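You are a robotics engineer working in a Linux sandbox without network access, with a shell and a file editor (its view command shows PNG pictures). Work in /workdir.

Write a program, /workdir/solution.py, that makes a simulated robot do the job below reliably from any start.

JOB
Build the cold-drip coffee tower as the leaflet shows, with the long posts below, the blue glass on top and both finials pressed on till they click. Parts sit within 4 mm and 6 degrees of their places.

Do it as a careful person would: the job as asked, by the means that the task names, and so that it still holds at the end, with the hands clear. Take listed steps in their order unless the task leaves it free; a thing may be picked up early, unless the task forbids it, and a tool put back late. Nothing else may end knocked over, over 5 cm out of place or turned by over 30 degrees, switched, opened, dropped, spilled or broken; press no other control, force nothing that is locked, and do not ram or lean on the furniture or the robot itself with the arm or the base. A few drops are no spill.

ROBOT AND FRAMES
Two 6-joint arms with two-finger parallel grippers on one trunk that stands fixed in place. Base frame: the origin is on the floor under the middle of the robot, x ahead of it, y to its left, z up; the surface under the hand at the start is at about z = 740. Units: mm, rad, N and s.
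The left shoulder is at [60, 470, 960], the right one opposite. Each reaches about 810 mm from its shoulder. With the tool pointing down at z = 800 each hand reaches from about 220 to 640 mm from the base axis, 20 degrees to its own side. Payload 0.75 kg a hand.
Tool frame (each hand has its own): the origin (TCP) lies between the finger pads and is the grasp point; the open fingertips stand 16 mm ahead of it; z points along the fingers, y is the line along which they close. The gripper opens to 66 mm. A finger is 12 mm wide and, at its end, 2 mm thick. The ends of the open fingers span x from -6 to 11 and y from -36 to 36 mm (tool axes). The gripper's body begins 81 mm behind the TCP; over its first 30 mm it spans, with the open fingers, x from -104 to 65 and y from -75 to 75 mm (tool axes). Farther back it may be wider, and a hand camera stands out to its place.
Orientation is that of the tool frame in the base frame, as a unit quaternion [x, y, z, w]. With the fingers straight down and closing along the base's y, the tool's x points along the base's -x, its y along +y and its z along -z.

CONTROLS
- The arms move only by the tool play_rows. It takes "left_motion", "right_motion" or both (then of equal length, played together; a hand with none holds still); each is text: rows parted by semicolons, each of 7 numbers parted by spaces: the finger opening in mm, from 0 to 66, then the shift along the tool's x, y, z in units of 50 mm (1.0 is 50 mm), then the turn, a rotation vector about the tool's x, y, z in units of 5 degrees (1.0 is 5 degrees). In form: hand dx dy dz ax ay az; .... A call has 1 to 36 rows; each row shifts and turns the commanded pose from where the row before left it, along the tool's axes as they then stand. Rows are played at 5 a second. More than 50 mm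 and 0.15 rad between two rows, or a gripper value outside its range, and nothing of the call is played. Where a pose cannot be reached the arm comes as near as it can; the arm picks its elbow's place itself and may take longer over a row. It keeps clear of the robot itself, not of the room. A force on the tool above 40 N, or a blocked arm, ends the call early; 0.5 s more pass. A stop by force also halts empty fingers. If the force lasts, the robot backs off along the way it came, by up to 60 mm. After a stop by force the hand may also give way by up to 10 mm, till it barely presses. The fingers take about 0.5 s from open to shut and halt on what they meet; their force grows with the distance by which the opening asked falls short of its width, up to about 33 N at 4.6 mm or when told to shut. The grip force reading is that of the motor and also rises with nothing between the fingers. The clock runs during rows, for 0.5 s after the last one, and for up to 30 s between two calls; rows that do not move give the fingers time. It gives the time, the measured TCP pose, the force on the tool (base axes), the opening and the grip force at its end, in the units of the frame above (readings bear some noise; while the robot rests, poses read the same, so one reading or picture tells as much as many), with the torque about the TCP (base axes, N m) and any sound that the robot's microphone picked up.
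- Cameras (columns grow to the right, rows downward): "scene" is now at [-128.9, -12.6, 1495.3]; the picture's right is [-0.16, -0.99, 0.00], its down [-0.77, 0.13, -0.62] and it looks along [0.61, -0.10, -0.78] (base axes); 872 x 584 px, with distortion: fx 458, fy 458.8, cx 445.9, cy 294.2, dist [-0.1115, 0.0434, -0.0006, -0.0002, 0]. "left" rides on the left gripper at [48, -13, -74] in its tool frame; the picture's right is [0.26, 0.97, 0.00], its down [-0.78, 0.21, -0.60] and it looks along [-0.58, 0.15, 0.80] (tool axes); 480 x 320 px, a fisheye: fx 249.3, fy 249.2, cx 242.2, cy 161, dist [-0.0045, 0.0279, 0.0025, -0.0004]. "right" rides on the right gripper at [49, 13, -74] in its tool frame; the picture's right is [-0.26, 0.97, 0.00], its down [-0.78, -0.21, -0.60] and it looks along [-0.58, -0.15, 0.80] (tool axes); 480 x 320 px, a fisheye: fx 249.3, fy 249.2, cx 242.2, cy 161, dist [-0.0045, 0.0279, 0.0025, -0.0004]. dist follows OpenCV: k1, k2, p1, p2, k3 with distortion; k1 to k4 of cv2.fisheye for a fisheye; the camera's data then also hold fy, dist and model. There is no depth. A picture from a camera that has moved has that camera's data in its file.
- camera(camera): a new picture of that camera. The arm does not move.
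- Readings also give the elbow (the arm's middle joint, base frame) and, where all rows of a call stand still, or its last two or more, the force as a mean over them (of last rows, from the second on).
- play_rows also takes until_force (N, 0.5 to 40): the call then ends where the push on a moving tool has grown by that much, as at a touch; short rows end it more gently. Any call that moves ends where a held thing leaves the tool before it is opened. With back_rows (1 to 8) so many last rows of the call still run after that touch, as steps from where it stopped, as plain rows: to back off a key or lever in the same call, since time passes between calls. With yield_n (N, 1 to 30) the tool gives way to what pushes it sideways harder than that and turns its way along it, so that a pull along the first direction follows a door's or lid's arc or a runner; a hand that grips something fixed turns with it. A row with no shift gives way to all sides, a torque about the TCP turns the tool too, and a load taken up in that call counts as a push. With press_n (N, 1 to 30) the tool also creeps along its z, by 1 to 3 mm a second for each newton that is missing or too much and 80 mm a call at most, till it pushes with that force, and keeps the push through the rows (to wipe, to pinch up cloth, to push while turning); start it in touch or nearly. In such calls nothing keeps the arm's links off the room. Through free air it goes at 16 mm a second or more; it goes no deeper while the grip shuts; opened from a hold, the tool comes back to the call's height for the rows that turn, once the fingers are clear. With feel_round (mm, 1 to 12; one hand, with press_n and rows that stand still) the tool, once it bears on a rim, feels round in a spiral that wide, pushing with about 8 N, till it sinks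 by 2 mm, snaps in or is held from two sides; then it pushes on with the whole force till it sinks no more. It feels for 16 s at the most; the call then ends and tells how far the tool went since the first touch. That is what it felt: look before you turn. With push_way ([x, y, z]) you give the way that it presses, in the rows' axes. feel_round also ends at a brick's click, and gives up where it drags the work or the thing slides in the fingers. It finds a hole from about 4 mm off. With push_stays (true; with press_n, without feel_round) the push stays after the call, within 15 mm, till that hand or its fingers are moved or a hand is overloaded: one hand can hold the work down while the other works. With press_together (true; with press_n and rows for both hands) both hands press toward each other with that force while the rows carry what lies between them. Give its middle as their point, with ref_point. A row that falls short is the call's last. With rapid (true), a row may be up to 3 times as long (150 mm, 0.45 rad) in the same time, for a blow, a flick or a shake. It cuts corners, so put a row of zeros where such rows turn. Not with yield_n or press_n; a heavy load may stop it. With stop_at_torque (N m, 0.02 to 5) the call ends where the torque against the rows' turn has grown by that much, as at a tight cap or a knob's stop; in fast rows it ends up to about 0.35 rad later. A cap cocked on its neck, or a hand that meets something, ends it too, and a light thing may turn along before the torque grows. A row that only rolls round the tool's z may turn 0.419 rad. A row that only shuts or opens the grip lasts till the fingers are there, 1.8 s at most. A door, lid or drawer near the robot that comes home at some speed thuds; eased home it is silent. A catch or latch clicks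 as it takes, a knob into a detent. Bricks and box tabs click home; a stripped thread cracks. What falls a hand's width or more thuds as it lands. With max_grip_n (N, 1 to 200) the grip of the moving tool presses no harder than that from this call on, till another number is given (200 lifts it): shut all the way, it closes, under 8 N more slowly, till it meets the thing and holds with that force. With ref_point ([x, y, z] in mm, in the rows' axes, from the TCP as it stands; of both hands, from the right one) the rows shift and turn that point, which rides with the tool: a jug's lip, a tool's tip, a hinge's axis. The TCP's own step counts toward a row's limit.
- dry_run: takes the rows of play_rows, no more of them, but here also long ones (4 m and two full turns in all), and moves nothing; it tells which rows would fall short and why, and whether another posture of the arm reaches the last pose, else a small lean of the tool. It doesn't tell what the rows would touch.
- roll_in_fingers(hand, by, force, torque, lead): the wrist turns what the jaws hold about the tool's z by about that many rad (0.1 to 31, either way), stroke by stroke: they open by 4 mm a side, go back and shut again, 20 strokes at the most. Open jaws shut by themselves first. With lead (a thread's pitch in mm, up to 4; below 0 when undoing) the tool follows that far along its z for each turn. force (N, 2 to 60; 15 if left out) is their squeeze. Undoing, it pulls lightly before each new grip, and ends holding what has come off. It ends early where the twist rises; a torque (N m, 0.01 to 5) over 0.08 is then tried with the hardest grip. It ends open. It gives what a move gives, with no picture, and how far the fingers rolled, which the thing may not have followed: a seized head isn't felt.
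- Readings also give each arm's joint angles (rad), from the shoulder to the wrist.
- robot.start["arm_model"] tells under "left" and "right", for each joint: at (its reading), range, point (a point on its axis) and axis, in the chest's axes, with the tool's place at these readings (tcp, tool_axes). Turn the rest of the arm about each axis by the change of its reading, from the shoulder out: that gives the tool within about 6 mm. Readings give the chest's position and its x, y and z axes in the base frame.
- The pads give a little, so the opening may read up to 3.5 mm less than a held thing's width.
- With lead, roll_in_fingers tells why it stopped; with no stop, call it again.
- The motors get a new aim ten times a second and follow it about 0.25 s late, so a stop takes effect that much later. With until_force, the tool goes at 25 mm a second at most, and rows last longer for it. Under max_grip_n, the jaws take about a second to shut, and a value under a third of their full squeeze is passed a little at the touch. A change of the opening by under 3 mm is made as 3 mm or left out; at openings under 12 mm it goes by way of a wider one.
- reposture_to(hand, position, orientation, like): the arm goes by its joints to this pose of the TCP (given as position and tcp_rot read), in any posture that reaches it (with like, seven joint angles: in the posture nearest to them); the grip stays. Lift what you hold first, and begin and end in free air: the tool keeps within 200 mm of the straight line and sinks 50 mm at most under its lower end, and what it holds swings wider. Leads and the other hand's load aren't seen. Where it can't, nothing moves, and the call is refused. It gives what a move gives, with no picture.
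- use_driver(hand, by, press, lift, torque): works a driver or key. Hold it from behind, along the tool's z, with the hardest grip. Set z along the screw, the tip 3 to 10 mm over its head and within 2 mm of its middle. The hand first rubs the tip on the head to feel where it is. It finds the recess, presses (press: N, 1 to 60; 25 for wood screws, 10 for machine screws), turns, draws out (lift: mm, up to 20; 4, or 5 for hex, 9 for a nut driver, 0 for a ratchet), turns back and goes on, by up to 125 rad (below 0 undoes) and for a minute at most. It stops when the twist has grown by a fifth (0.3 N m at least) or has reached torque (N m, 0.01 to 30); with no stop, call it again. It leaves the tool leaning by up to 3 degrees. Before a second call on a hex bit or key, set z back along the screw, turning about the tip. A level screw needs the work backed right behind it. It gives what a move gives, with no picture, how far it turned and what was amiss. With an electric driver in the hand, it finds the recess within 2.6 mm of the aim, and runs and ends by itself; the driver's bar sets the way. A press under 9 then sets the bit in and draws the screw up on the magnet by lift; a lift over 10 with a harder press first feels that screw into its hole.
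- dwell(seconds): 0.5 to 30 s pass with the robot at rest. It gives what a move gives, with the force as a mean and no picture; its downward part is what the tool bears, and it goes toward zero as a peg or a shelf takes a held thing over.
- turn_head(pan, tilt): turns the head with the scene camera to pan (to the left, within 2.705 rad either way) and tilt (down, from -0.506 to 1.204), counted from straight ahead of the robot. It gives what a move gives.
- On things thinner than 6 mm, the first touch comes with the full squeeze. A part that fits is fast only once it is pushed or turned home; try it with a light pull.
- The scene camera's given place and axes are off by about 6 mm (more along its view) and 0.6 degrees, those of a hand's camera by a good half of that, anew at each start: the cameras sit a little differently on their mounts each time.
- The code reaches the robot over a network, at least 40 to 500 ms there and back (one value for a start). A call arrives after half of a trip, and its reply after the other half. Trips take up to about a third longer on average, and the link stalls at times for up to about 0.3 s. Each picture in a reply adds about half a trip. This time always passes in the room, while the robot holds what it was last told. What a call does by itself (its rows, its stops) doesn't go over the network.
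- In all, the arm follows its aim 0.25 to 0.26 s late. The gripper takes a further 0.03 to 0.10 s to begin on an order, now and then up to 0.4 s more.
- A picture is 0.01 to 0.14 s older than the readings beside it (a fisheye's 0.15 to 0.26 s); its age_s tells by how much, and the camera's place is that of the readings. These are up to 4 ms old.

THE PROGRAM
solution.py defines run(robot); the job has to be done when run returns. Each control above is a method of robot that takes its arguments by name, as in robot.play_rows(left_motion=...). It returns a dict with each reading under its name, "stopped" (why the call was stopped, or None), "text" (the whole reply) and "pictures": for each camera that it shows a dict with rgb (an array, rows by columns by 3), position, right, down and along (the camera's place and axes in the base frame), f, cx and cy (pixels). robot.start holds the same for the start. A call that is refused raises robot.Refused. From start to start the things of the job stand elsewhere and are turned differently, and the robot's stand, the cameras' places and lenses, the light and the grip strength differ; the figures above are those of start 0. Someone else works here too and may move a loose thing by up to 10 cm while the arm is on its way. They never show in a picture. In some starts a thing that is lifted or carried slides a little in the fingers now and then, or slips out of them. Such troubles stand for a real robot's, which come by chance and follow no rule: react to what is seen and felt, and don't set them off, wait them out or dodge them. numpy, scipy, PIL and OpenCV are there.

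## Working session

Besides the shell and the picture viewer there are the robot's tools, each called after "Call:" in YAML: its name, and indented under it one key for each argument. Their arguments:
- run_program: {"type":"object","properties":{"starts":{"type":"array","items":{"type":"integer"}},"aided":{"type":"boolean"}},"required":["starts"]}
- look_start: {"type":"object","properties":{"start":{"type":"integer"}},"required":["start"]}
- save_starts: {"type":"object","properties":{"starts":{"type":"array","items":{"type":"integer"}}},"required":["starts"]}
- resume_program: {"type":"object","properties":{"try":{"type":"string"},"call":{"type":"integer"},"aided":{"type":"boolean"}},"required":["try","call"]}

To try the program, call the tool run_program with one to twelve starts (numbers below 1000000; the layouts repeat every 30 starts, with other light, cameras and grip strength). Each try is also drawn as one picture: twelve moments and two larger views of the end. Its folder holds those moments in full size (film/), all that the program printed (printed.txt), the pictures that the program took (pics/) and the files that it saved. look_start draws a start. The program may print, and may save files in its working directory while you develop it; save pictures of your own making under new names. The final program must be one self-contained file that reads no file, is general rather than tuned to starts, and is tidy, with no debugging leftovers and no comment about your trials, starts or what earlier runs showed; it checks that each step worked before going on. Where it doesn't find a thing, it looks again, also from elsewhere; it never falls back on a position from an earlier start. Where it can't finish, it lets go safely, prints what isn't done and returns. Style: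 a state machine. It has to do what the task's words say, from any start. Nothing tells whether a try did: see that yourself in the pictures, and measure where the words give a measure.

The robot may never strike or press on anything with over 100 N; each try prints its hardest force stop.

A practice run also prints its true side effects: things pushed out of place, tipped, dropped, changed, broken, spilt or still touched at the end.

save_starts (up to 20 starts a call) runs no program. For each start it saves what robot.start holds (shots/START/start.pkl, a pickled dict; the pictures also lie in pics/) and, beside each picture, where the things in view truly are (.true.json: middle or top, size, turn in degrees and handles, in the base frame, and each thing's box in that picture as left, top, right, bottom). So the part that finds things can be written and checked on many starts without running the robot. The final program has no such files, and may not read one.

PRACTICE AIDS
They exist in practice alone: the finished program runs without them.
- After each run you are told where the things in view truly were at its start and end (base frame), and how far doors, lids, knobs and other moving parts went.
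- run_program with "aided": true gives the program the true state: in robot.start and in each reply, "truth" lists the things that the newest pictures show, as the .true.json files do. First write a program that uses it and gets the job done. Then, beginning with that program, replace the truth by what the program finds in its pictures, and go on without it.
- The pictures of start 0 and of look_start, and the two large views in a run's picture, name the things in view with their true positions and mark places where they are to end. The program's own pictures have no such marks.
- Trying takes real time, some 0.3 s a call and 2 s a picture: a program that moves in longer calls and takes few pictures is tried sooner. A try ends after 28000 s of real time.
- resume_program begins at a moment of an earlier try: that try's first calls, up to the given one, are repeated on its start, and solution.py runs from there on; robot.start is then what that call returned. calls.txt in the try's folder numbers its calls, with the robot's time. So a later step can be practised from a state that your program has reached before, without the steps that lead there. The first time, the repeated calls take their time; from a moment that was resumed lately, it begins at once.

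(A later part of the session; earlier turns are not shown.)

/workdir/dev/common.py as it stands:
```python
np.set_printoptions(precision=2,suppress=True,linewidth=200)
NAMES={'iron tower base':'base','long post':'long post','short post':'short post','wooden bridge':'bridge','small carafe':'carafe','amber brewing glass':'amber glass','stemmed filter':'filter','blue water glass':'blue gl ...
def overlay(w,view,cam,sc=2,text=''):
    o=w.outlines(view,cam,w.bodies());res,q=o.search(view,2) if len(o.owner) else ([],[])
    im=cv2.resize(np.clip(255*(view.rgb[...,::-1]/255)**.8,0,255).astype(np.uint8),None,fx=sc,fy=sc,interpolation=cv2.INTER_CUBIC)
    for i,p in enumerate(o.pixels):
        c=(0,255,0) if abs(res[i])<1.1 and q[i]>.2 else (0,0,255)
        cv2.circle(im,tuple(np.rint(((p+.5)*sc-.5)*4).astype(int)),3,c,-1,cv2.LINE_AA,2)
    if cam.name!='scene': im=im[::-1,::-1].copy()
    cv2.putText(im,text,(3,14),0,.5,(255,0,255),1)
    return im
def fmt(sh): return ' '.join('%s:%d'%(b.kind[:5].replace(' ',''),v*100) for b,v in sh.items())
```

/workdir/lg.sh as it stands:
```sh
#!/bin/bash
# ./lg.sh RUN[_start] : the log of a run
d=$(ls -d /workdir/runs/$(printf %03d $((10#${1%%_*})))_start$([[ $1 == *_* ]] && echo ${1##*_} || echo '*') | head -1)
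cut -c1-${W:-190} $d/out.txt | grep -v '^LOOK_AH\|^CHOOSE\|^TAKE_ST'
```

Call:
run_program:
  starts: [16,17,18,20,21,22,23,24,25,26,27,28]
  aided: true

```text
start 16: the program ran to its end; ended at 996 s after 487 calls; force stops 0; side effects: none; picture: runs/041_start16/film.png
truly, at the start (base frame, mm): iron tower base middle [492.0, -4.0, 759.0], turned 52.0 degrees; long post middle [527.0, 291.0, 817.0], turned -59.0 degrees; short post middle [578.0, 205.0, 797.0], turned -59.0 degrees; wooden bridge middle [313.0, 176.0, 746.0], turned -72.0 degrees; long post middle [553.0, 248.0, 817.0], turned -59.0 degrees; short post middle [604.0, 162.0, 797.0], turned -59.0 degrees; wooden bridge middle [430.0, 210.0, 746.0], turned -90.0 degrees; small carafe middle [542.0, -288.0, 778.0], turned 177.0 degrees; amber brewing glass middle [537.0, -198.0, 769.0], turned -116.0 degrees; stemmed filter middle [317.0, -265.0, 774.0], turned -33.0 degrees; blue water glass middle [396.0, -428.0, 780.0], turned -129.0 degrees; wooden lid middle [437.0, -204.0, 755.0], turned 56.0 degrees; brass finial middle [324.0, -157.0, 752.0], turned -84.0 degrees; brass finial middle [340.0, -201.0, 752.0], turned -143.0 degrees; juice beaker middle [395.0, 855.0, 773.0], turned -90.0 degrees; auger middle [390.0, 945.0, 778.0], turned -90.0 degrees
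truly, at the end (base frame, mm): iron tower base middle [492.0, -4.0, 759.0], turned 52.0 degrees; long post middle [451.0, -58.0, 827.0], turned -99.0 degrees; short post middle [533.0, 50.0, 924.0], turned -80.0 degrees; wooden bridge middle [492.0, -4.0, 871.0], turned -127.0 degrees; long post middle [533.0, 50.0, 827.0], turned -74.0 degrees; short post middle [451.0, -57.0, 924.0], turned -62.0 degrees; wooden bridge middle [493.0, -3.0, 954.0], turned -128.0 degrees; small carafe middle [492.0, -4.0, 798.0], turned -155.0 degrees; amber brewing glass middle [493.0, -3.0, 886.0], turned 19.0 degrees; stemmed filter middle [494.0, -3.0, 895.0], turned 53.0 degrees; blue water glass middle [493.0, -3.0, 980.0], turned -101.0 degrees; wooden lid middle [493.0, -2.0, 1028.0], turned 13.0 degrees; brass finial middle [533.0, 50.0, 973.0], turned -67.0 degrees; brass finial middle [451.0, -57.0, 973.0], turned -143.0 degrees
trouble: injected drop
trouble: injected drop
trouble: injected drop
the tower is built

start 17: the program ran to its end; ended at 1181 s after 534 calls; force stops 0; side effects: none; picture: runs/041_start17/film.png
truly, at the start (base frame, mm): iron tower base middle [508.0, 51.0, 759.0], turned 33.0 degrees; long post middle [467.0, 343.0, 817.0], turned -88.0 degrees; short post middle [471.0, 243.0, 797.0], turned -88.0 degrees; wooden bridge middle [265.0, 229.0, 746.0], turned -86.0 degrees; long post middle [469.0, 293.0, 817.0], turned -88.0 degrees; short post middle [473.0, 193.0, 797.0], turned -88.0 degrees; wooden bridge middle [373.0, 315.0, 746.0], turned -97.0 degrees; small carafe middle [465.0, -156.0, 778.0], turned -92.0 degrees; amber brewing glass middle [438.0, -326.0, 769.0], turned -139.0 degrees; stemmed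 filter middle [344.0, -277.0, 774.0], turned 132.0 degrees; blue water glass middle [566.0, -242.0, 780.0], turned -21.0 degrees; wooden lid middle [246.0, 91.0, 755.0], turned -91.0 degrees; brass finial middle [335.0, 67.0, 752.0], turned -11.0 degrees; brass finial middle [337.0, -52.0, 752.0], turned 47.0 degrees; peg board middle [470.0, 268.0, 752.0], turned -88.0 degrees
truly, at the end (base frame, mm): iron tower base middle [508.0, 51.0, 759.0], turned 33.0 degrees; long post middle [454.0, 16.0, 828.0], turned -133.0 degrees; short post middle [471.0, 243.0, 797.0], turned -87.0 degrees; wooden bridge middle [265.0, 229.0, 746.0], turned -86.0 degrees; long post middle [489.0, 136.0, 807.0], turned -104.0 degrees; short post middle [473.0, 193.0, 797.0], turned -87.0 degrees; wooden bridge middle [512.0, 52.0, 858.0], turned -147.0 degrees; small carafe middle [509.0, 51.0, 798.0], turned -75.0 degrees; amber brewing glass middle [438.0, -326.0, 769.0], turned -139.0 degrees; stemmed filter middle [344.0, -277.0, 774.0], turned 132.0 degrees; blue water glass middle [566.0, -242.0, 780.0], turned -21.0 degrees; wooden lid middle [246.0, 91.0, 755.0], turned -91.0 degrees; brass finial middle [335.0, 67.0, 752.0], turned -11.0 degrees; brass finial middle [337.0, -52.0, 752.0], turned 47.0 degrees
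trouble: the carafe is not where it was
trouble: injected drop
trouble: the bridge is not home
trouble: the bridge is not home
trouble: the bridge is not home
trouble: the bridge is not home
trouble: the bridge is not home
trouble: the bridge is not home
trouble: the bridge is not home
trouble: the bridge is not home
trouble: the bridge is not home
trouble: the bridge is not home
trouble: the bridge is not home
trouble: the bridge is not home
trouble: the bridge is not home
trouble: the bridge is not home
trouble: the bridge is not home
not done: bridge, amber glass, filter, short post, short post, bridge, finial, finial, blue glass, lid

start 18: the program ran to its end; ended at 763 s after 309 calls; force stops 0; side effects: none; picture: runs/041_start18/film.png
truly, at the start (base frame, mm): iron tower base middle [485.0, 35.0, 759.0], turned -76.0 degrees; long post middle [518.0, 354.0, 817.0], turned -58.0 degrees; short post middle [571.0, 269.0, 797.0], turned -58.0 degrees; wooden bridge middle [238.0, 236.0, 746.0], turned -93.0 degrees; long post middle [544.0, 311.0, 817.0], turned -58.0 degrees; short post middle [597.0, 226.0, 797.0], turned -58.0 degrees; wooden bridge middle [401.0, 305.0, 746.0], turned 92.0 degrees; small carafe middle [436.0, -174.0, 778.0], turned -53.0 degrees; amber brewing glass middle [230.0, -104.0, 769.0], turned -159.0 degrees; stemmed filter middle [294.0, -230.0, 774.0], turned 38.0 degrees; blue water glass middle [557.0, -234.0, 780.0], turned 0.0 degrees; wooden lid middle [357.0, -83.0, 755.0], turned -4.0 degrees; brass finial middle [240.0, 79.0, 752.0], turned 89.0 degrees; brass finial middle [292.0, -18.0, 752.0], turned -15.0 degrees; peg board middle [558.0, 290.0, 752.0], turned -58.0 degrees; coffee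 tower leaflet middle [726.0, -234.0, 873.0], turned -97.0 degrees
truly, at the end (base frame, mm): iron tower base middle [485.0, 35.0, 759.0], turned -76.0 degrees; long post middle [469.0, 101.0, 827.0], turned -81.0 degrees; short post middle [571.0, 268.0, 797.0], turned -58.0 degrees; wooden bridge middle [238.0, 236.0, 746.0], turned -93.0 degrees; long post middle [501.0, -31.0, 827.0], turned 120.0 degrees; short post middle [598.0, 226.0, 797.0], turned -58.0 degrees; wooden bridge middle [485.0, 35.0, 871.0], turned 104.0 degrees; small carafe middle [484.0, 35.0, 798.0], turned -69.0 degrees; amber brewing glass middle [215.0, -129.0, 768.0], turned -162.0 degrees; stemmed filter middle [294.0, -230.0, 774.0], turned 38.0 degrees; blue water glass middle [557.0, -234.0, 780.0], turned 0.0 degrees; wooden lid middle [386.0, -86.0, 755.0], turned 5.0 degrees; brass finial middle [240.0, 79.0, 752.0], turned 89.0 degrees; brass finial middle [292.0, -18.0, 752.0], turned -15.0 degrees
trouble: injected drop
trouble: injected drop
trouble: the right arm stopped: right hand out of reach, approached as far as the arm can
trouble: the right arm stopped: right hand out of reach, approached as far as the arm can
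trouble: the right arm stopped: right hand out of reach, approached as far as the arm can
trouble: the right arm stopped: right hand out of reach, approached as far as the arm can
trouble: the right arm stopped: right hand out of reach, approached as far as the arm can
trouble: the right arm stopped: right hand out of reach, approached as far as the arm can
trouble: the right arm stopped: right hand out of reach, approached as far as the arm can
trouble: the right arm stopped: right hand out of reach, approached as far as the arm can
trouble: the right arm stopped: right hand out of reach, approached as far as the arm can
trouble: the right arm stopped: right hand out of reach, approached as far as the arm can
trouble: the right arm stopped: right hand out of reach, approached as far as the arm can
trouble: the right arm stopped: right hand out of reach, approached as far as the arm can
trouble: the right arm stopped: right hand out of reach, approached as far as the arm can
trouble: the right arm stopped: right hand out of reach, approached as far as the arm can
not done: amber glass, filter, short post, short post, bridge, finial, finial, blue glass, lid

start 20: the program ran to its end; ended at 535 s after 217 calls; force stops 0; side effects: none; picture: runs/041_start20/film.png
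truly, at the start (base frame, mm): iron tower base middle [520.0, -73.0, 759.0], turned 4.0 degrees; long post middle [492.0, 180.0, 817.0], turned -70.0 degrees; short post middle [527.0, 86.0, 797.0], turned -70.0 degrees; wooden bridge middle [248.0, 11.0, 746.0], turned -84.0 degrees; long post middle [510.0, 133.0, 817.0], turned -70.0 degrees; short post middle [544.0, 40.0, 797.0], turned -70.0 degrees; wooden bridge middle [392.0, 146.0, 746.0], turned -82.0 degrees; small carafe middle [345.0, -353.0, 778.0], turned 38.0 degrees; amber brewing glass middle [623.0, -211.0, 769.0], turned -28.0 degrees; stemmed filter middle [425.0, -295.0, 774.0], turned 166.0 degrees; blue water glass middle [501.0, -399.0, 780.0], turned -161.0 degrees; wooden lid middle [374.0, -516.0, 755.0], turned 153.0 degrees; brass finial middle [462.0, -188.0, 752.0], turned 24.0 degrees; brass finial middle [312.0, -204.0, 752.0], turned 14.0 degrees; peg board middle [518.0, 110.0, 752.0], turned -70.0 degrees; coffee tower leaflet middle [727.0, -487.0, 873.0], turned -89.0 degrees
truly, at the end (base frame, mm): iron tower base middle [520.0, -73.0, 759.0], turned 4.0 degrees; long post middle [588.0, -68.0, 827.0], turned -88.0 degrees; short post middle [527.0, 86.0, 797.0], turned -70.0 degrees; wooden bridge middle [521.0, -73.0, 871.0], turned -176.0 degrees; long post middle [452.0, -77.0, 827.0], turned -93.0 degrees; short post middle [544.0, 39.0, 797.0], turned -70.0 degrees; wooden bridge middle [392.0, 146.0, 746.0], turned -82.0 degrees; small carafe middle [520.0, -72.0, 798.0], turned 36.0 degrees; amber brewing glass middle [699.0, -32.0, 769.0], turned -68.0 degrees; stemmed filter middle [425.0, -295.0, 774.0], turned 166.0 degrees; blue water glass middle [501.0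, -399.0, 780.0], turned -161.0 degrees; wooden lid middle [374.0, -516.0, 755.0], turned 153.0 degrees; brass finial middle [462.0, -188.0, 752.0], turned 24.0 degrees; brass finial middle [312.0, -204.0, 752.0], turned 14.0 degrees; juice beaker middle [345.0, 755.0, 773.0], turned -90.0 degrees; auger middle [340.0, 845.0, 778.0], turned -90.0 degrees
trouble: the left arm stopped: left hand out of reach, approached as far as the arm can
trouble: injected drop
trouble: the right arm stopped: right hand out of reach, approached as far as the arm can
trouble: the right arm stopped: right hand out of reach, approached as far as the arm can
trouble: the right arm stopped: right hand out of reach, approached as far as the arm can
trouble: the right arm stopped: right hand out of reach, approached as far as the arm can
trouble: injected drop
trouble: no way to bring the amber glass to its seat
trouble: no way to bring the amber glass to its seat
trouble: no way to bring the amber glass to its seat
trouble: no way to bring the amber glass to its seat
trouble: no way to bring the amber glass to its seat
trouble: no way to bring the amber glass to its seat
trouble: no way to bring the amber glass to its seat
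trouble: no way to bring the amber glass to its seat
trouble: no way to bring the amber glass to its seat
trouble: no way to bring the amber glass to its seat
trouble: no way to bring the amber glass to its seat
trouble: no way to bring the amber glass to its seat
trouble: no way to bring the amber glass to its seat
trouble: no way to bring the amber glass to its seat
not done: amber glass, filter, short post, short post, bridge, finial, finial, blue glass, lid

start 21: the program ran to its end; ended at 1091 s after 621 calls; force stops 0; side effects: none; picture: runs/041_start21/film.png
truly, at the start (base frame, mm): iron tower base middle [557.0, -35.0, 759.0], turned 4.0 degrees; long post middle [512.0, 257.0, 817.0], turned -81.0 degrees; short post middle [527.0, 159.0, 797.0], turned -81.0 degrees; wooden bridge middle [308.0, 206.0, 746.0], turned -97.0 degrees; long post middle [519.0, 208.0, 817.0], turned -81.0 degrees; short post middle [535.0, 109.0, 797.0], turned -81.0 degrees; wooden bridge middle [415.0, 190.0, 746.0], turned -93.0 degrees; small carafe middle [516.0, -216.0, 778.0], turned -77.0 degrees; amber brewing glass middle [371.0, -195.0, 769.0], turned -124.0 degrees; stemmed filter middle [293.0, -135.0, 774.0], turned -75.0 degrees; blue water glass middle [522.0, -372.0, 780.0], turned 180.0 degrees; wooden lid middle [338.0, 41.0, 755.0], turned -14.0 degrees; brass finial middle [617.0, 72.0, 752.0], turned -74.0 degrees; brass finial middle [343.0, -104.0, 752.0], turned 96.0 degrees; peg board middle [523.0, 183.0, 752.0], turned -81.0 degrees
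truly, at the end (base frame, mm): iron tower base middle [557.0, -35.0, 759.0], turned 4.0 degrees; long post middle [625.0, -31.0, 827.0], turned -98.0 degrees; short post middle [626.0, -31.0, 924.0], turned -96.0 degrees; wooden bridge middle [558.0, -36.0, 871.0], turned -176.0 degrees; long post middle [489.0, -39.0, 827.0], turned -103.0 degrees; short post middle [490.0, -39.0, 924.0], turned -117.0 degrees; wooden bridge middle [558.0, -35.0, 954.0], turned -177.0 degrees; small carafe middle [558.0, -34.0, 798.0], turned -85.0 degrees; amber brewing glass middle [558.0, -35.0, 886.0], turned -126.0 degrees; stemmed filter middle [558.0, -35.0, 895.0], turned -95.0 degrees; blue water glass middle [559.0, -34.0, 980.0], turned -153.0 degrees; wooden lid middle [558.0, -35.0, 1028.0], turned -40.0 degrees; brass finial middle [490.0, -39.0, 973.0], turned -5.0 degrees; brass finial middle [626.0, -31.0, 973.0], turned 76.0 degrees; juice beaker middle [395.0, 855.0, 773.0], turned -90.0 degrees
trouble: injected drop
trouble: injected drop
trouble: the filter is not seen in the fingers
trouble: injected drop
trouble: the finial does not go in
trouble: the finial does not go in
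trouble: the left arm stopped: stopped in row 6 (left hand): the held thing left the tool; the commanded pose is now the measured one
trouble: the right arm stopped: right hand out of reach, approached as far as the arm can
the tower is built

start 22: the program ran to its end; ended at 1113 s after 530 calls; force stops 0; side effects: none; picture: runs/041_start22/film.png
truly, at the start (base frame, mm): iron tower base middle [383.0, -144.0, 759.0], turned 1.0 degrees; long post middle [517.0, 204.0, 817.0], turned -88.0 degrees; short post middle [520.0, 104.0, 797.0], turned -88.0 degrees; wooden bridge middle [312.0, 151.0, 746.0], turned -95.0 degrees; long post middle [518.0, 154.0, 817.0], turned -88.0 degrees; short post middle [522.0, 54.0, 797.0], turned -88.0 degrees; wooden bridge middle [417.0, 81.0, 746.0], turned -86.0 degrees; small carafe middle [481.0, -353.0, 778.0], turned 119.0 degrees; amber brewing glass middle [330.0, -426.0, 769.0], turned 169.0 degrees; stemmed filter middle [540.0, -126.0, 774.0], turned -159.0 degrees; blue water glass middle [619.0, -380.0, 780.0], turned -129.0 degrees; wooden lid middle [298.0, -255.0, 755.0], turned 74.0 degrees; brass finial middle [588.0, 42.0, 752.0], turned -119.0 degrees; brass finial middle [648.0, -138.0, 752.0], turned 30.0 degrees; peg board middle [519.0, 129.0, 752.0], turned -88.0 degrees
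truly, at the end (base frame, mm): iron tower base middle [383.0, -144.0, 759.0], turned 1.0 degrees; long post middle [315.0, -145.0, 827.0], turned -120.0 degrees; short post middle [451.0, -144.0, 924.0], turned -65.0 degrees; wooden bridge middle [383.0, -144.0, 871.0], turned -179.0 degrees; long post middle [451.0, -144.0, 827.0], turned -41.0 degrees; short post middle [315.0, -145.0, 924.0], turned -89.0 degrees; wooden bridge middle [383.0, -144.0, 954.0], turned -180.0 degrees; small carafe middle [383.0, -143.0, 798.0], turned -81.0 degrees; amber brewing glass middle [382.0, -143.0, 886.0], turned -147.0 degrees; stemmed filter middle [382.0, -142.0, 895.0], turned -110.0 degrees; blue water glass middle [384.0, -143.0, 980.0], turned -102.0 degrees; wooden lid middle [384.0, -144.0, 1028.0], turned -114.0 degrees; brass finial middle [451.0, -144.0, 973.0], turned 168.0 degrees; brass finial middle [315.0, -145.0, 973.0], turned 49.0 degrees; juice beaker middle [395.0, 755.0, 773.0], turned -90.0 degrees; auger middle [390.0, 845.0, 778.0], turned -90.0 degrees
trouble: the right arm stopped: stopped in row 8 (right hand): the held thing left the tool; the commanded pose is now the measured one
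trouble: injected drop
trouble: injected drop
trouble: injected drop
trouble: the right arm stopped: stopped in row 5 (right hand): the held thing left the tool; the commanded pose is now the measured one
the tower is built

start 23: the program ran to its end; ended at 1189 s after 518 calls; force stops 0; side effects: none; picture: runs/041_start23/film.png
truly, at the start (base frame, mm): iron tower base middle [468.0, -77.0, 759.0], turned 176.0 degrees; long post middle [520.0, 177.0, 817.0], turned -68.0 degrees; short post middle [557.0, 84.0, 797.0], turned -68.0 degrees; wooden bridge middle [265.0, 67.0, 746.0], turned -73.0 degrees; long post middle [539.0, 130.0, 817.0], turned -68.0 degrees; short post middle [576.0, 38.0, 797.0], turned -68.0 degrees; wooden bridge middle [396.0, 127.0, 746.0], turned -77.0 degrees; small carafe middle [510.0, -323.0, 778.0], turned -6.0 degrees; amber brewing glass middle [634.0, -146.0, 769.0], turned -18.0 degrees; stemmed filter middle [433.0, -290.0, 774.0], turned -152.0 degrees; blue water glass middle [473.0, -197.0, 780.0], turned -121.0 degrees; wooden lid middle [236.0, -190.0, 755.0], turned -115.0 degrees; brass finial middle [233.0, 247.0, 752.0], turned 4.0 degrees; brass finial middle [338.0, -319.0, 752.0], turned 33.0 degrees; peg board middle [548.0, 107.0, 752.0], turned -68.0 degrees
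truly, at the end (base frame, mm): iron tower base middle [468.0, -77.0, 759.0], turned 176.0 degrees; long post middle [400.0, -72.0, 827.0], turned -94.0 degrees; short post middle [400.0, -73.0, 924.0], turned -88.0 degrees; wooden bridge middle [468.0, -76.0, 871.0], turned 176.0 degrees; long post middle [536.0, -81.0, 827.0], turned -149.0 degrees; short post middle [536.0, -81.0, 924.0], turned -46.0 degrees; wooden bridge middle [468.0, -78.0, 954.0], turned 176.0 degrees; small carafe middle [468.0, -77.0, 798.0], turned 39.0 degrees; amber brewing glass middle [468.0, -77.0, 886.0], turned -13.0 degrees; stemmed filter middle [468.0, -76.0, 895.0], turned 47.0 degrees; blue water glass middle [469.0, -78.0, 980.0], turned -112.0 degrees; wooden lid middle [469.0, -77.0, 1028.0], turned -156.0 degrees; brass finial middle [400.0, -73.0, 973.0], turned -82.0 degrees; brass finial middle [536.0, -81.0, 973.0], turned 48.0 degrees; juice beaker middle [345.0, 755.0, 773.0], turned -90.0 degrees; auger middle [340.0, 845.0, 778.0], turned -90.0 degrees
trouble: injected drop
trouble: injected drop
trouble: injected drop
the tower is built

start 24: the program ran to its end; ended at 897 s after 479 calls; force stops 1, the hardest at 40 N; side effects: none; picture: runs/041_start24/film.png
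truly, at the start (base frame, mm): iron tower base middle [528.0, 23.0, 759.0], turned 0.0 degrees; long post middle [559.0, 324.0, 817.0], turned -120.0 degrees; short post middle [509.0, 237.0, 797.0], turned -120.0 degrees; wooden bridge middle [256.0, 276.0, 746.0], turned 77.0 degrees; long post middle [534.0, 280.0, 817.0], turned -120.0 degrees; short post middle [484.0, 194.0, 797.0], turned -120.0 degrees; wooden bridge middle [389.0, 248.0, 746.0], turned -90.0 degrees; small carafe middle [277.0, -403.0, 778.0], turned -140.0 degrees; amber brewing glass middle [272.0, -266.0, 769.0], turned -117.0 degrees; stemmed filter middle [255.0, 83.0, 774.0], turned -180.0 degrees; blue water glass middle [320.0, -47.0, 780.0], turned -16.0 degrees; wooden lid middle [531.0, -242.0, 755.0], turned 132.0 degrees; brass finial middle [393.0, -7.0, 752.0], turned 7.0 degrees; brass finial middle [351.0, 78.0, 752.0], turned 163.0 degrees; peg board middle [522.0, 259.0, 752.0], turned -120.0 degrees
truly, at the end (base frame, mm): iron tower base middle [528.0, 23.0, 759.0], turned 0.0 degrees; long post middle [597.0, 24.0, 827.0], turned -71.0 degrees; short post middle [597.0, 24.0, 924.0], turned -112.0 degrees; wooden bridge middle [529.0, 24.0, 954.0], turned 180.0 degrees; long post middle [461.0, 23.0, 827.0], turned -145.0 degrees; short post middle [461.0, 23.0, 924.0], turned 27.0 degrees; wooden bridge middle [529.0, 23.0, 871.0], turned -180.0 degrees; small carafe middle [529.0, 24.0, 798.0], turned 16.0 degrees; amber brewing glass middle [528.0, 22.0, 886.0], turned -86.0 degrees; stemmed filter middle [528.0, 21.0, 895.0], turned -59.0 degrees; blue water glass middle [531.0, 23.0, 980.0], turned -45.0 degrees; wooden lid middle [531.0, 23.0, 1028.0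], turned 157.0 degrees; brass finial middle [597.0, 24.0, 973.0], turned 26.0 degrees; brass finial middle [461.0, 23.0, 973.0], turned 26.0 degrees
trouble: injected drop
trouble: injected drop
trouble: injected drop
trouble: the finial is not where it was
trouble: the left arm stopped: stopped in row 1 (left hand): the force on the tool passed its limit at 40 N (the readings are from after the stop); the commanded pose is now the measured one
the tower is built

start 25: the program ran to its end; ended at 1015 s after 483 calls; force stops 0; side effects: none; picture: runs/041_start25/film.png
truly, at the start (base frame, mm): iron tower base middle [431.0, -98.0, 759.0], turned -108.0 degrees; long post middle [545.0, 268.0, 817.0], turned -97.0 degrees; short post middle [534.0, 169.0, 797.0], turned -97.0 degrees; wooden bridge middle [246.0, 135.0, 746.0], turned 96.0 degrees; long post middle [539.0, 218.0, 817.0], turned -97.0 degrees; short post middle [528.0, 119.0, 797.0], turned -97.0 degrees; wooden bridge middle [375.0, 207.0, 746.0], turned -93.0 degrees; small carafe middle [267.0, -175.0, 778.0], turned -22.0 degrees; amber brewing glass middle [341.0, -368.0, 769.0], turned -126.0 degrees; stemmed filter middle [420.0, -263.0, 774.0], turned 105.0 degrees; blue water glass middle [466.0, -333.0, 780.0], turned -1.0 degrees; wooden lid middle [558.0, -344.0, 755.0], turned 96.0 degrees; brass finial middle [318.0, 8.0, 752.0], turned 143.0 degrees; brass finial middle [557.0, -53.0, 752.0], turned 142.0 degrees; juice beaker middle [345.0, 805.0, 773.0], turned -90.0 degrees; strainer cone middle [450.0, 845.0, 774.0], turned -90.0 degrees
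truly, at the end (base frame, mm): iron tower base middle [431.0, -98.0, 759.0], turned -108.0 degrees; long post middle [410.0, -163.0, 827.0], turned -45.0 degrees; short post middle [452.0, -34.0, 924.0], turned -136.0 degrees; wooden bridge middle [431.0, -99.0, 871.0], turned 73.0 degrees; long post middle [452.0, -34.0, 827.0], turned -120.0 degrees; short post middle [410.0, -163.0, 924.0], turned -102.0 degrees; wooden bridge middle [432.0, -98.0, 954.0], turned -108.0 degrees; small carafe middle [432.0, -98.0, 798.0], turned -58.0 degrees; amber brewing glass middle [432.0, -98.0, 886.0], turned -78.0 degrees; stemmed filter middle [432.0, -98.0, 895.0], turned 118.0 degrees; blue water glass middle [431.0, -98.0, 980.0], turned 23.0 degrees; wooden lid middle [431.0, -99.0, 1028.0], turned 106.0 degrees; brass finial middle [452.0, -34.0, 973.0], turned 130.0 degrees; brass finial middle [410.0, -163.0, 973.0], turned 93.0 degrees; juice beaker middle [345.0, 805.0, 773.0], turned -90.0 degrees
trouble: injected drop
trouble: injected drop
trouble: the short post is not where it was
trouble: injected drop
the tower is built

start 26: the program ran to its end; ended at 880 s after 469 calls; force stops 0; side effects: none; picture: runs/041_start26/film.png
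truly, at the start (base frame, mm): iron tower base middle [569.0, -275.0, 759.0], turned -67.0 degrees; long post middle [578.0, 87.0, 817.0], turned -102.0 degrees; short post middle [557.0, -11.0, 797.0], turned -102.0 degrees; wooden bridge middle [327.0, 102.0, 746.0], turned -76.0 degrees; long post middle [568.0, 38.0, 817.0], turned -102.0 degrees; short post middle [547.0, -60.0, 797.0], turned -102.0 degrees; wooden bridge middle [440.0, 46.0, 746.0], turned 91.0 degrees; small carafe middle [387.0, -522.0, 778.0], turned -95.0 degrees; amber brewing glass middle [300.0, -434.0, 769.0], turned 132.0 degrees; stemmed filter middle [322.0, -88.0, 774.0], turned -119.0 degrees; blue water glass middle [563.0, -458.0, 780.0], turned -75.0 degrees; wooden lid middle [414.0, -144.0, 755.0], turned -20.0 degrees; brass finial middle [294.0, -334.0, 752.0], turned 93.0 degrees; brass finial middle [514.0, -126.0, 752.0], turned -74.0 degrees; juice beaker middle [395.0, 655.0, 773.0], turned -90.0 degrees; auger middle [390.0, 745.0, 778.0], turned -90.0 degrees
truly, at the end (base frame, mm): iron tower base middle [570.0, -275.0, 759.0], turned -67.0 degrees; long post middle [597.0, -337.0, 827.0], turned -162.0 degrees; short post middle [597.0, -337.0, 924.0], turned -132.0 degrees; wooden bridge middle [569.0, -276.0, 871.0], turned 114.0 degrees; long post middle [543.0, -212.0, 827.0], turned 156.0 degrees; short post middle [543.0, -212.0, 924.0], turned -115.0 degrees; wooden bridge middle [571.0, -274.0, 954.0], turned 114.0 degrees; small carafe middle [570.0, -274.0, 798.0], turned 102.0 degrees; amber brewing glass middle [570.0, -276.0, 886.0], turned 155.0 degrees; stemmed filter middle [570.0, -276.0, 895.0], turned -154.0 degrees; blue water glass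 middle [571.0, -275.0, 980.0], turned -59.0 degrees; wooden lid middle [571.0, -275.0, 1028.0], turned 27.0 degrees; brass finial middle [597.0, -337.0, 973.0], turned 123.0 degrees; brass finial middle [543.0, -212.0, 973.0], turned -32.0 degrees; juice beaker middle [395.0, 655.0, 773.0], turned -90.0 degrees; auger middle [390.0, 745.0, 778.0], turned -90.0 degrees
trouble: injected drop
trouble: injected drop
trouble: injected drop
the tower is built

start 27: the program ran to its end; ended at 962 s after 428 calls; force stops 0; side effects: none; picture: runs/041_start27/film.png
truly, at the start (base frame, mm): iron tower base middle [542.0, 124.0, 759.0], turned 0.0 degrees; long post middle [682.0, 378.0, 817.0], turned -91.0 degrees; short post middle [681.0, 278.0, 797.0], turned -91.0 degrees; wooden bridge middle [355.0, 233.0, 746.0], turned 68.0 degrees; long post middle [682.0, 328.0, 817.0], turned -91.0 degrees; short post middle [680.0, 228.0, 797.0], turned -91.0 degrees; wooden bridge middle [531.0, 339.0, 746.0], turned 72.0 degrees; small carafe middle [641.0, -129.0, 778.0], turned -112.0 degrees; amber brewing glass middle [568.0, -225.0, 769.0], turned 145.0 degrees; stemmed filter middle [345.0, -132.0, 774.0], turned -78.0 degrees; blue water glass middle [620.0, -2.0, 780.0], turned 179.0 degrees; wooden lid middle [420.0, -68.0, 755.0], turned 85.0 degrees; brass finial middle [376.0, 17.0, 752.0], turned -105.0 degrees; brass finial middle [505.0, -21.0, 752.0], turned -119.0 degrees; peg board middle [681.0, 303.0, 752.0], turned -91.0 degrees
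truly, at the end (base frame, mm): iron tower base middle [543.0, 124.0, 759.0], turned 0.0 degrees; short post middle [475.0, 123.0, 924.0], turned -35.0 degrees; wooden bridge middle [543.0, 125.0, 954.0], turned -179.0 degrees; long post middle [475.0, 123.0, 827.0], turned -114.0 degrees; wooden bridge middle [544.0, 123.0, 871.0], turned 1.0 degrees; small carafe middle [543.0, 124.0, 798.0], turned -64.0 degrees; amber brewing glass middle [545.0, 123.0, 886.0], turned 163.0 degrees; blue water glass middle [544.0, 125.0, 980.0], turned -151.0 degrees; wooden lid middle [543.0, 124.0, 1028.0], turned 104.0 degrees; brass finial middle [475.0, 123.0, 973.0], turned -86.0 degrees; brass finial middle [610.0, 125.0, 973.0], turned -130.0 degrees
trouble: injected drop
trouble: injected drop
trouble: injected drop
the tower is built

start 28: the program ran to its end; ended at 769 s after 425 calls; force stops 0; side effects: none; picture: runs/041_start28/film.png
truly, at the start (base frame, mm): iron tower base middle [450.0, 1.0, 759.0], turned -90.0 degrees; long post middle [430.0, 295.0, 817.0], turned -90.0 degrees; short post middle [430.0, 195.0, 797.0], turned -90.0 degrees; wooden bridge middle [252.0, 205.0, 746.0], turned 12.0 degrees; long post middle [430.0, 245.0, 817.0], turned -90.0 degrees; short post middle [430.0, 145.0, 797.0], turned -90.0 degrees; wooden bridge middle [650.0, 168.0, 746.0], turned 103.0 degrees; small carafe middle [431.0, -358.0, 778.0], turned -112.0 degrees; amber brewing glass middle [397.0, -197.0, 769.0], turned 132.0 degrees; stemmed filter middle [266.0, -72.0, 774.0], turned -18.0 degrees; blue water glass middle [222.0, -316.0, 780.0], turned -28.0 degrees; wooden lid middle [283.0, -203.0, 755.0], turned -177.0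 degrees; brass finial middle [214.0, 26.0, 752.0], turned 132.0 degrees; brass finial middle [470.0, -260.0, 752.0], turned -33.0 degrees; peg board middle [430.0, 220.0, 752.0], turned -90.0 degrees; coffee tower leaflet middle [655.0, -234.0, 873.0], turned -82.0 degrees
truly, at the end (base frame, mm): iron tower base middle [450.0, 1.0, 759.0], turned -90.0 degrees; long post middle [450.0, 69.0, 827.0], turned -108.0 degrees; short post middle [450.0, 69.0, 924.0], turned -103.0 degrees; wooden bridge middle [451.0, 1.0, 871.0], turned 90.0 degrees; long post middle [450.0, -67.0, 827.0], turned -96.0 degrees; short post middle [450.0, -67.0, 924.0], turned -13.0 degrees; wooden bridge middle [450.0, 1.0, 954.0], turned 90.0 degrees; small carafe middle [451.0, 1.0, 798.0], turned -99.0 degrees; amber brewing glass middle [452.0, 1.0, 886.0], turned -146.0 degrees; stemmed filter middle [451.0, 0.0, 895.0], turned 22.0 degrees; blue water glass middle [451.0, 1.0, 980.0], turned -129.0 degrees; wooden lid middle [450.0, 1.0, 1028.0], turned -142.0 degrees; brass finial middle [450.0, -67.0, 973.0], turned 18.0 degrees; brass finial middle [450.0, 69.0, 973.0], turned -4.0 degrees
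trouble: injected drop
trouble: the right arm stopped: stopped in row 5 (right hand): the held thing left the tool; the commanded pose is now the measured one
trouble: injected drop
trouble: injected drop
the tower is built
```

```bash
cd /workdir; W=200 ./lg.sh 41_18 | grep -n -m3 -B14 -A3 'out of reach, appr' | grep -v extra | cut -c1-200 | head -70; W=200 ./lg.sh 41_20 | grep -B3 '^## trouble.*out of reach' | grep -v extra | cut -c1-170;  W=200 ./lg.sh 41_21 | grep -B3 '^## trouble.*out of reach' | grep -v extra | cut -c1-170
```

```text
234-   182 look S amber 78 | err [8.2 7.8 0.1] tilt 90 | mean 93 of 19 
235-      find amber glass scene fallen True was [214.5 -93.5 768.4] 78 -> 78 False cpu 2.0
236-COMB [4] call 182 t 419 real 1106 
237-   183 430s mv R to [ 222. -152.  876.] err [ 1.2 -0.4  0.8] dq [-5 -3  1  3 -2 -5] F [0 0 2] w 66.1 g 0
238-   184 look R amber 97 | err [7.9 8.2 0.7] tilt 90 | mean 98 of 10 
239-      find amber glass right fallen True was [213.9 -93.2 769. ] 97 -> 97 False cpu 0.0
240-   185 look S amber 81 | err [7.9 8.2 0.7] tilt 90 | mean 92 of 16 
241-APPROACH [4] call 185 t 430 real 1159 amber glass right pitch 60 w 55 side 0 stop [370.  20. 740.] at [214.  -93.2 769.1]
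242-   186 450s mv R to [ 254. -164.  817.] err [0.2 0.  0.3] dq [-1 -2  2  3 -2  1] F [1 1 2] w 66.1 g 0
243-   187 look R amber 94 | err [7.8 8.1 0.7] tilt 90 | mean 78 of 5 finge:32
244-      find amber glass right fallen True was [214.  -93.3 769. ] 94 -> 94 False cpu 0.0
245-   188 453s mv R to [ 241. -152.  793.] err [1.8 0.3 0.8] dq [-3 -2 -1  1 -1 -6] F [-1 -1  2] w 66.1 g 0
246-   189 look R amber 90 | err [7.8 8.1 0.6] tilt 90 | mean 67 of 4 filte:12
247-      find amber glass right fallen True was [214.  -93.3 769. ] 90 -> 90 False cpu 0.0
249-   190 455s mv R to [ 231. -142.  772.] err [ 5.9 -2.7 10.7] dq [-16 -32  -2 -37  19  26] F [ 0 -1  3] w 66.1 g 0
250:## trouble: the right arm stopped: right hand out of reach, approached as far as the arm can
251-RECOVER [4] call 190 t 455 real 1196 
252-   192 459s mv R to [ 252. -160.  814.] err [1.1 1.9 0.4] dq [ -4   5  -3  17   4 -22] F [ 0  1 -4] w 66.1 g 0
253-   193 look R amber 94 | err [7.8 8.1 0.5] tilt 90 | mean 81 of 5 finge:37
254-   194 look S amber 77 | err [7.8 8.1 0.6] tilt 90 | mean 92 of 18 
255-APPROACH [4] call 194 t 459 real 1239 amber glass right pitch 60 w 55 side 0 stop [370.  20. 740.] at [214.  -93.2 769. ]
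256-   195 473s mv R to [ 253. -164.  817.] err [2.6 3.3 2.9] dq [ 3 -7 -5  5 -7  2] F [ 3  3 -4] w 66.1 g 0
257-   196 look R amber 95 | err [7.8 8.1 0.6] tilt 90 | mean 72 of 5 lid:40 finge:32
258-      find amber glass right fallen True was [214.  -93.3 768.9] 95 -> 95 False cpu 0.0
259-   197 476s mv R to [ 241. -152.  792.] err [-2.  -0.7 -0.6] dq [ 4 -2  6  1 -4  5] F [1 0 3] w 66.1 g 0
260-   198 look R amber 96 | err [7.8 8.1 0.5] tilt 90 | mean 65 of 4 filte:14 finge:51
261-      find amber glass right fallen True was [213.9 -93.3 768.9] 96 -> 96 False cpu 0.0
263-   199 478s mv R to [ 231. -142.  772.] err [ 5.4 -8.4 15. ] dq [-27 -50  10 -53  33  48] F [ 0 -1  2] w 66.1 g 0
264-## trouble: the right arm stopped: right hand out of reach, approached as far as the arm can
265-RECOVER [4] call 199 t 478 real 1267 
   51 122s mv R to [ 556. -135.  839.] err [ 1.1 -0.9  2.9] dq [-2 -7  6 11 -6 -5] F [2 0 2] w 66.0 g 0
   52 124s mv L to [589. -56. 889.] err [-74.7 261.2  66.5] dq [-203 -857 1289 -815 -474  814] F [ 2  1 -5] w 18.5 g 33
## trouble: the left arm stopped: left hand out of reach, approached as far as the arm can
--
   126 look R bridg 97 | err [1.7 6.5 0. ] tilt 0 | mean 96 of 4 
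   127 272s mv R to [256. -31. 759.] err [ 0.1 -1.1  3.6] dq [  0  -9   1 -10  12  13] F [-2 -5  3] w 44.4 g 0
## trouble: the right arm stopped: right hand out of reach, approached as far as the arm can
--
   135 look R bridg 97 | err [1.7 6.5 0. ] tilt 0 | mean 95 of 4 
   136 290s mv R to [256. -31. 759.] err [-0.6 -1.3  4.7] dq [  1 -14   6  -8   9   6] F [-2 -4  3] w 44.4 g 0
## trouble: the right arm stopped: right hand out of reach, approached as far as the arm can
--
   144 look R bridg 98 | err [1.7 6.5 0. ] tilt 0 | mean 97 of 4 
   145 308s mv R to [256. -31. 759.] err [ 0.2 -1.7  3.5] dq [ -2 -11   4  -5   9   8] F [-3 -5  3] w 44.4 g 0
## trouble: the right arm stopped: right hand out of reach, approached as far as the arm can
--
   153 look R bridg 97 | err [1.7 6.5 0. ] tilt 0 | mean 97 of 5 
   154 326s mv R to [256. -31. 759.] err [ 0.1 -2.   3.3] dq [ -1 -11   5  -8   9   7] F [-2 -4  3] w 44.4 g 0
## trouble: the right arm stopped: right hand out of reach, approached as far as the arm can
APPROACH [11] call 569 t 1004 real 3080 blue glass right pitch 55 w 58 side 0 stop None at [ 519.8 -372.8  740. ]
   570 1010s mv R to [ 472. -383.  837.] err [38.3 95.6 80. ] dq [ 175 -122 -341 -134  569  135] F [ 5  2 -2] w 66.1 g 0
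## trouble: the right arm stopped: right hand out of reach, approached as far as the arm can
```

```bash
cd /workdir; ls; wc -l src/*; cat build.sh; ls runs | tail -15
```

```text
build.sh
crop.py
dev
lg.sh
mk.sh
mont.py
ov.py
pics
runs
shots
solution.py
src
start0
tab.py
   101 src/10_math.py
   123 src/20_shapes.py
    68 src/25_parts.py
    28 src/28_palette.py
   173 src/30_view.py
   261 src/40_bodies.py
   308 src/45_world.py
   375 src/50_plan.py
   154 src/55_drive.py
   631 src/60_job.py
  2222 total
#!/bin/bash
# ./build.sh [extra python lines]  -> development build;  ./build.sh final -> final build
cd /workdir
if [ "$1" = final ]; then cat src/*.py > solution.py; else cat src/*.py dev/common.py dev/tail.py > solution.py; echo -e "$1" >> solution.py; fi
python3 -m py_compile solution.py && wc -l solution.py; rm -rf __pycache__
038_start1
039_start1
040_start1
041_start16
041_start17
041_start18
041_start20
041_start21
041_start22
041_start23
041_start24
041_start25
041_start26
041_start27
041_start28
```

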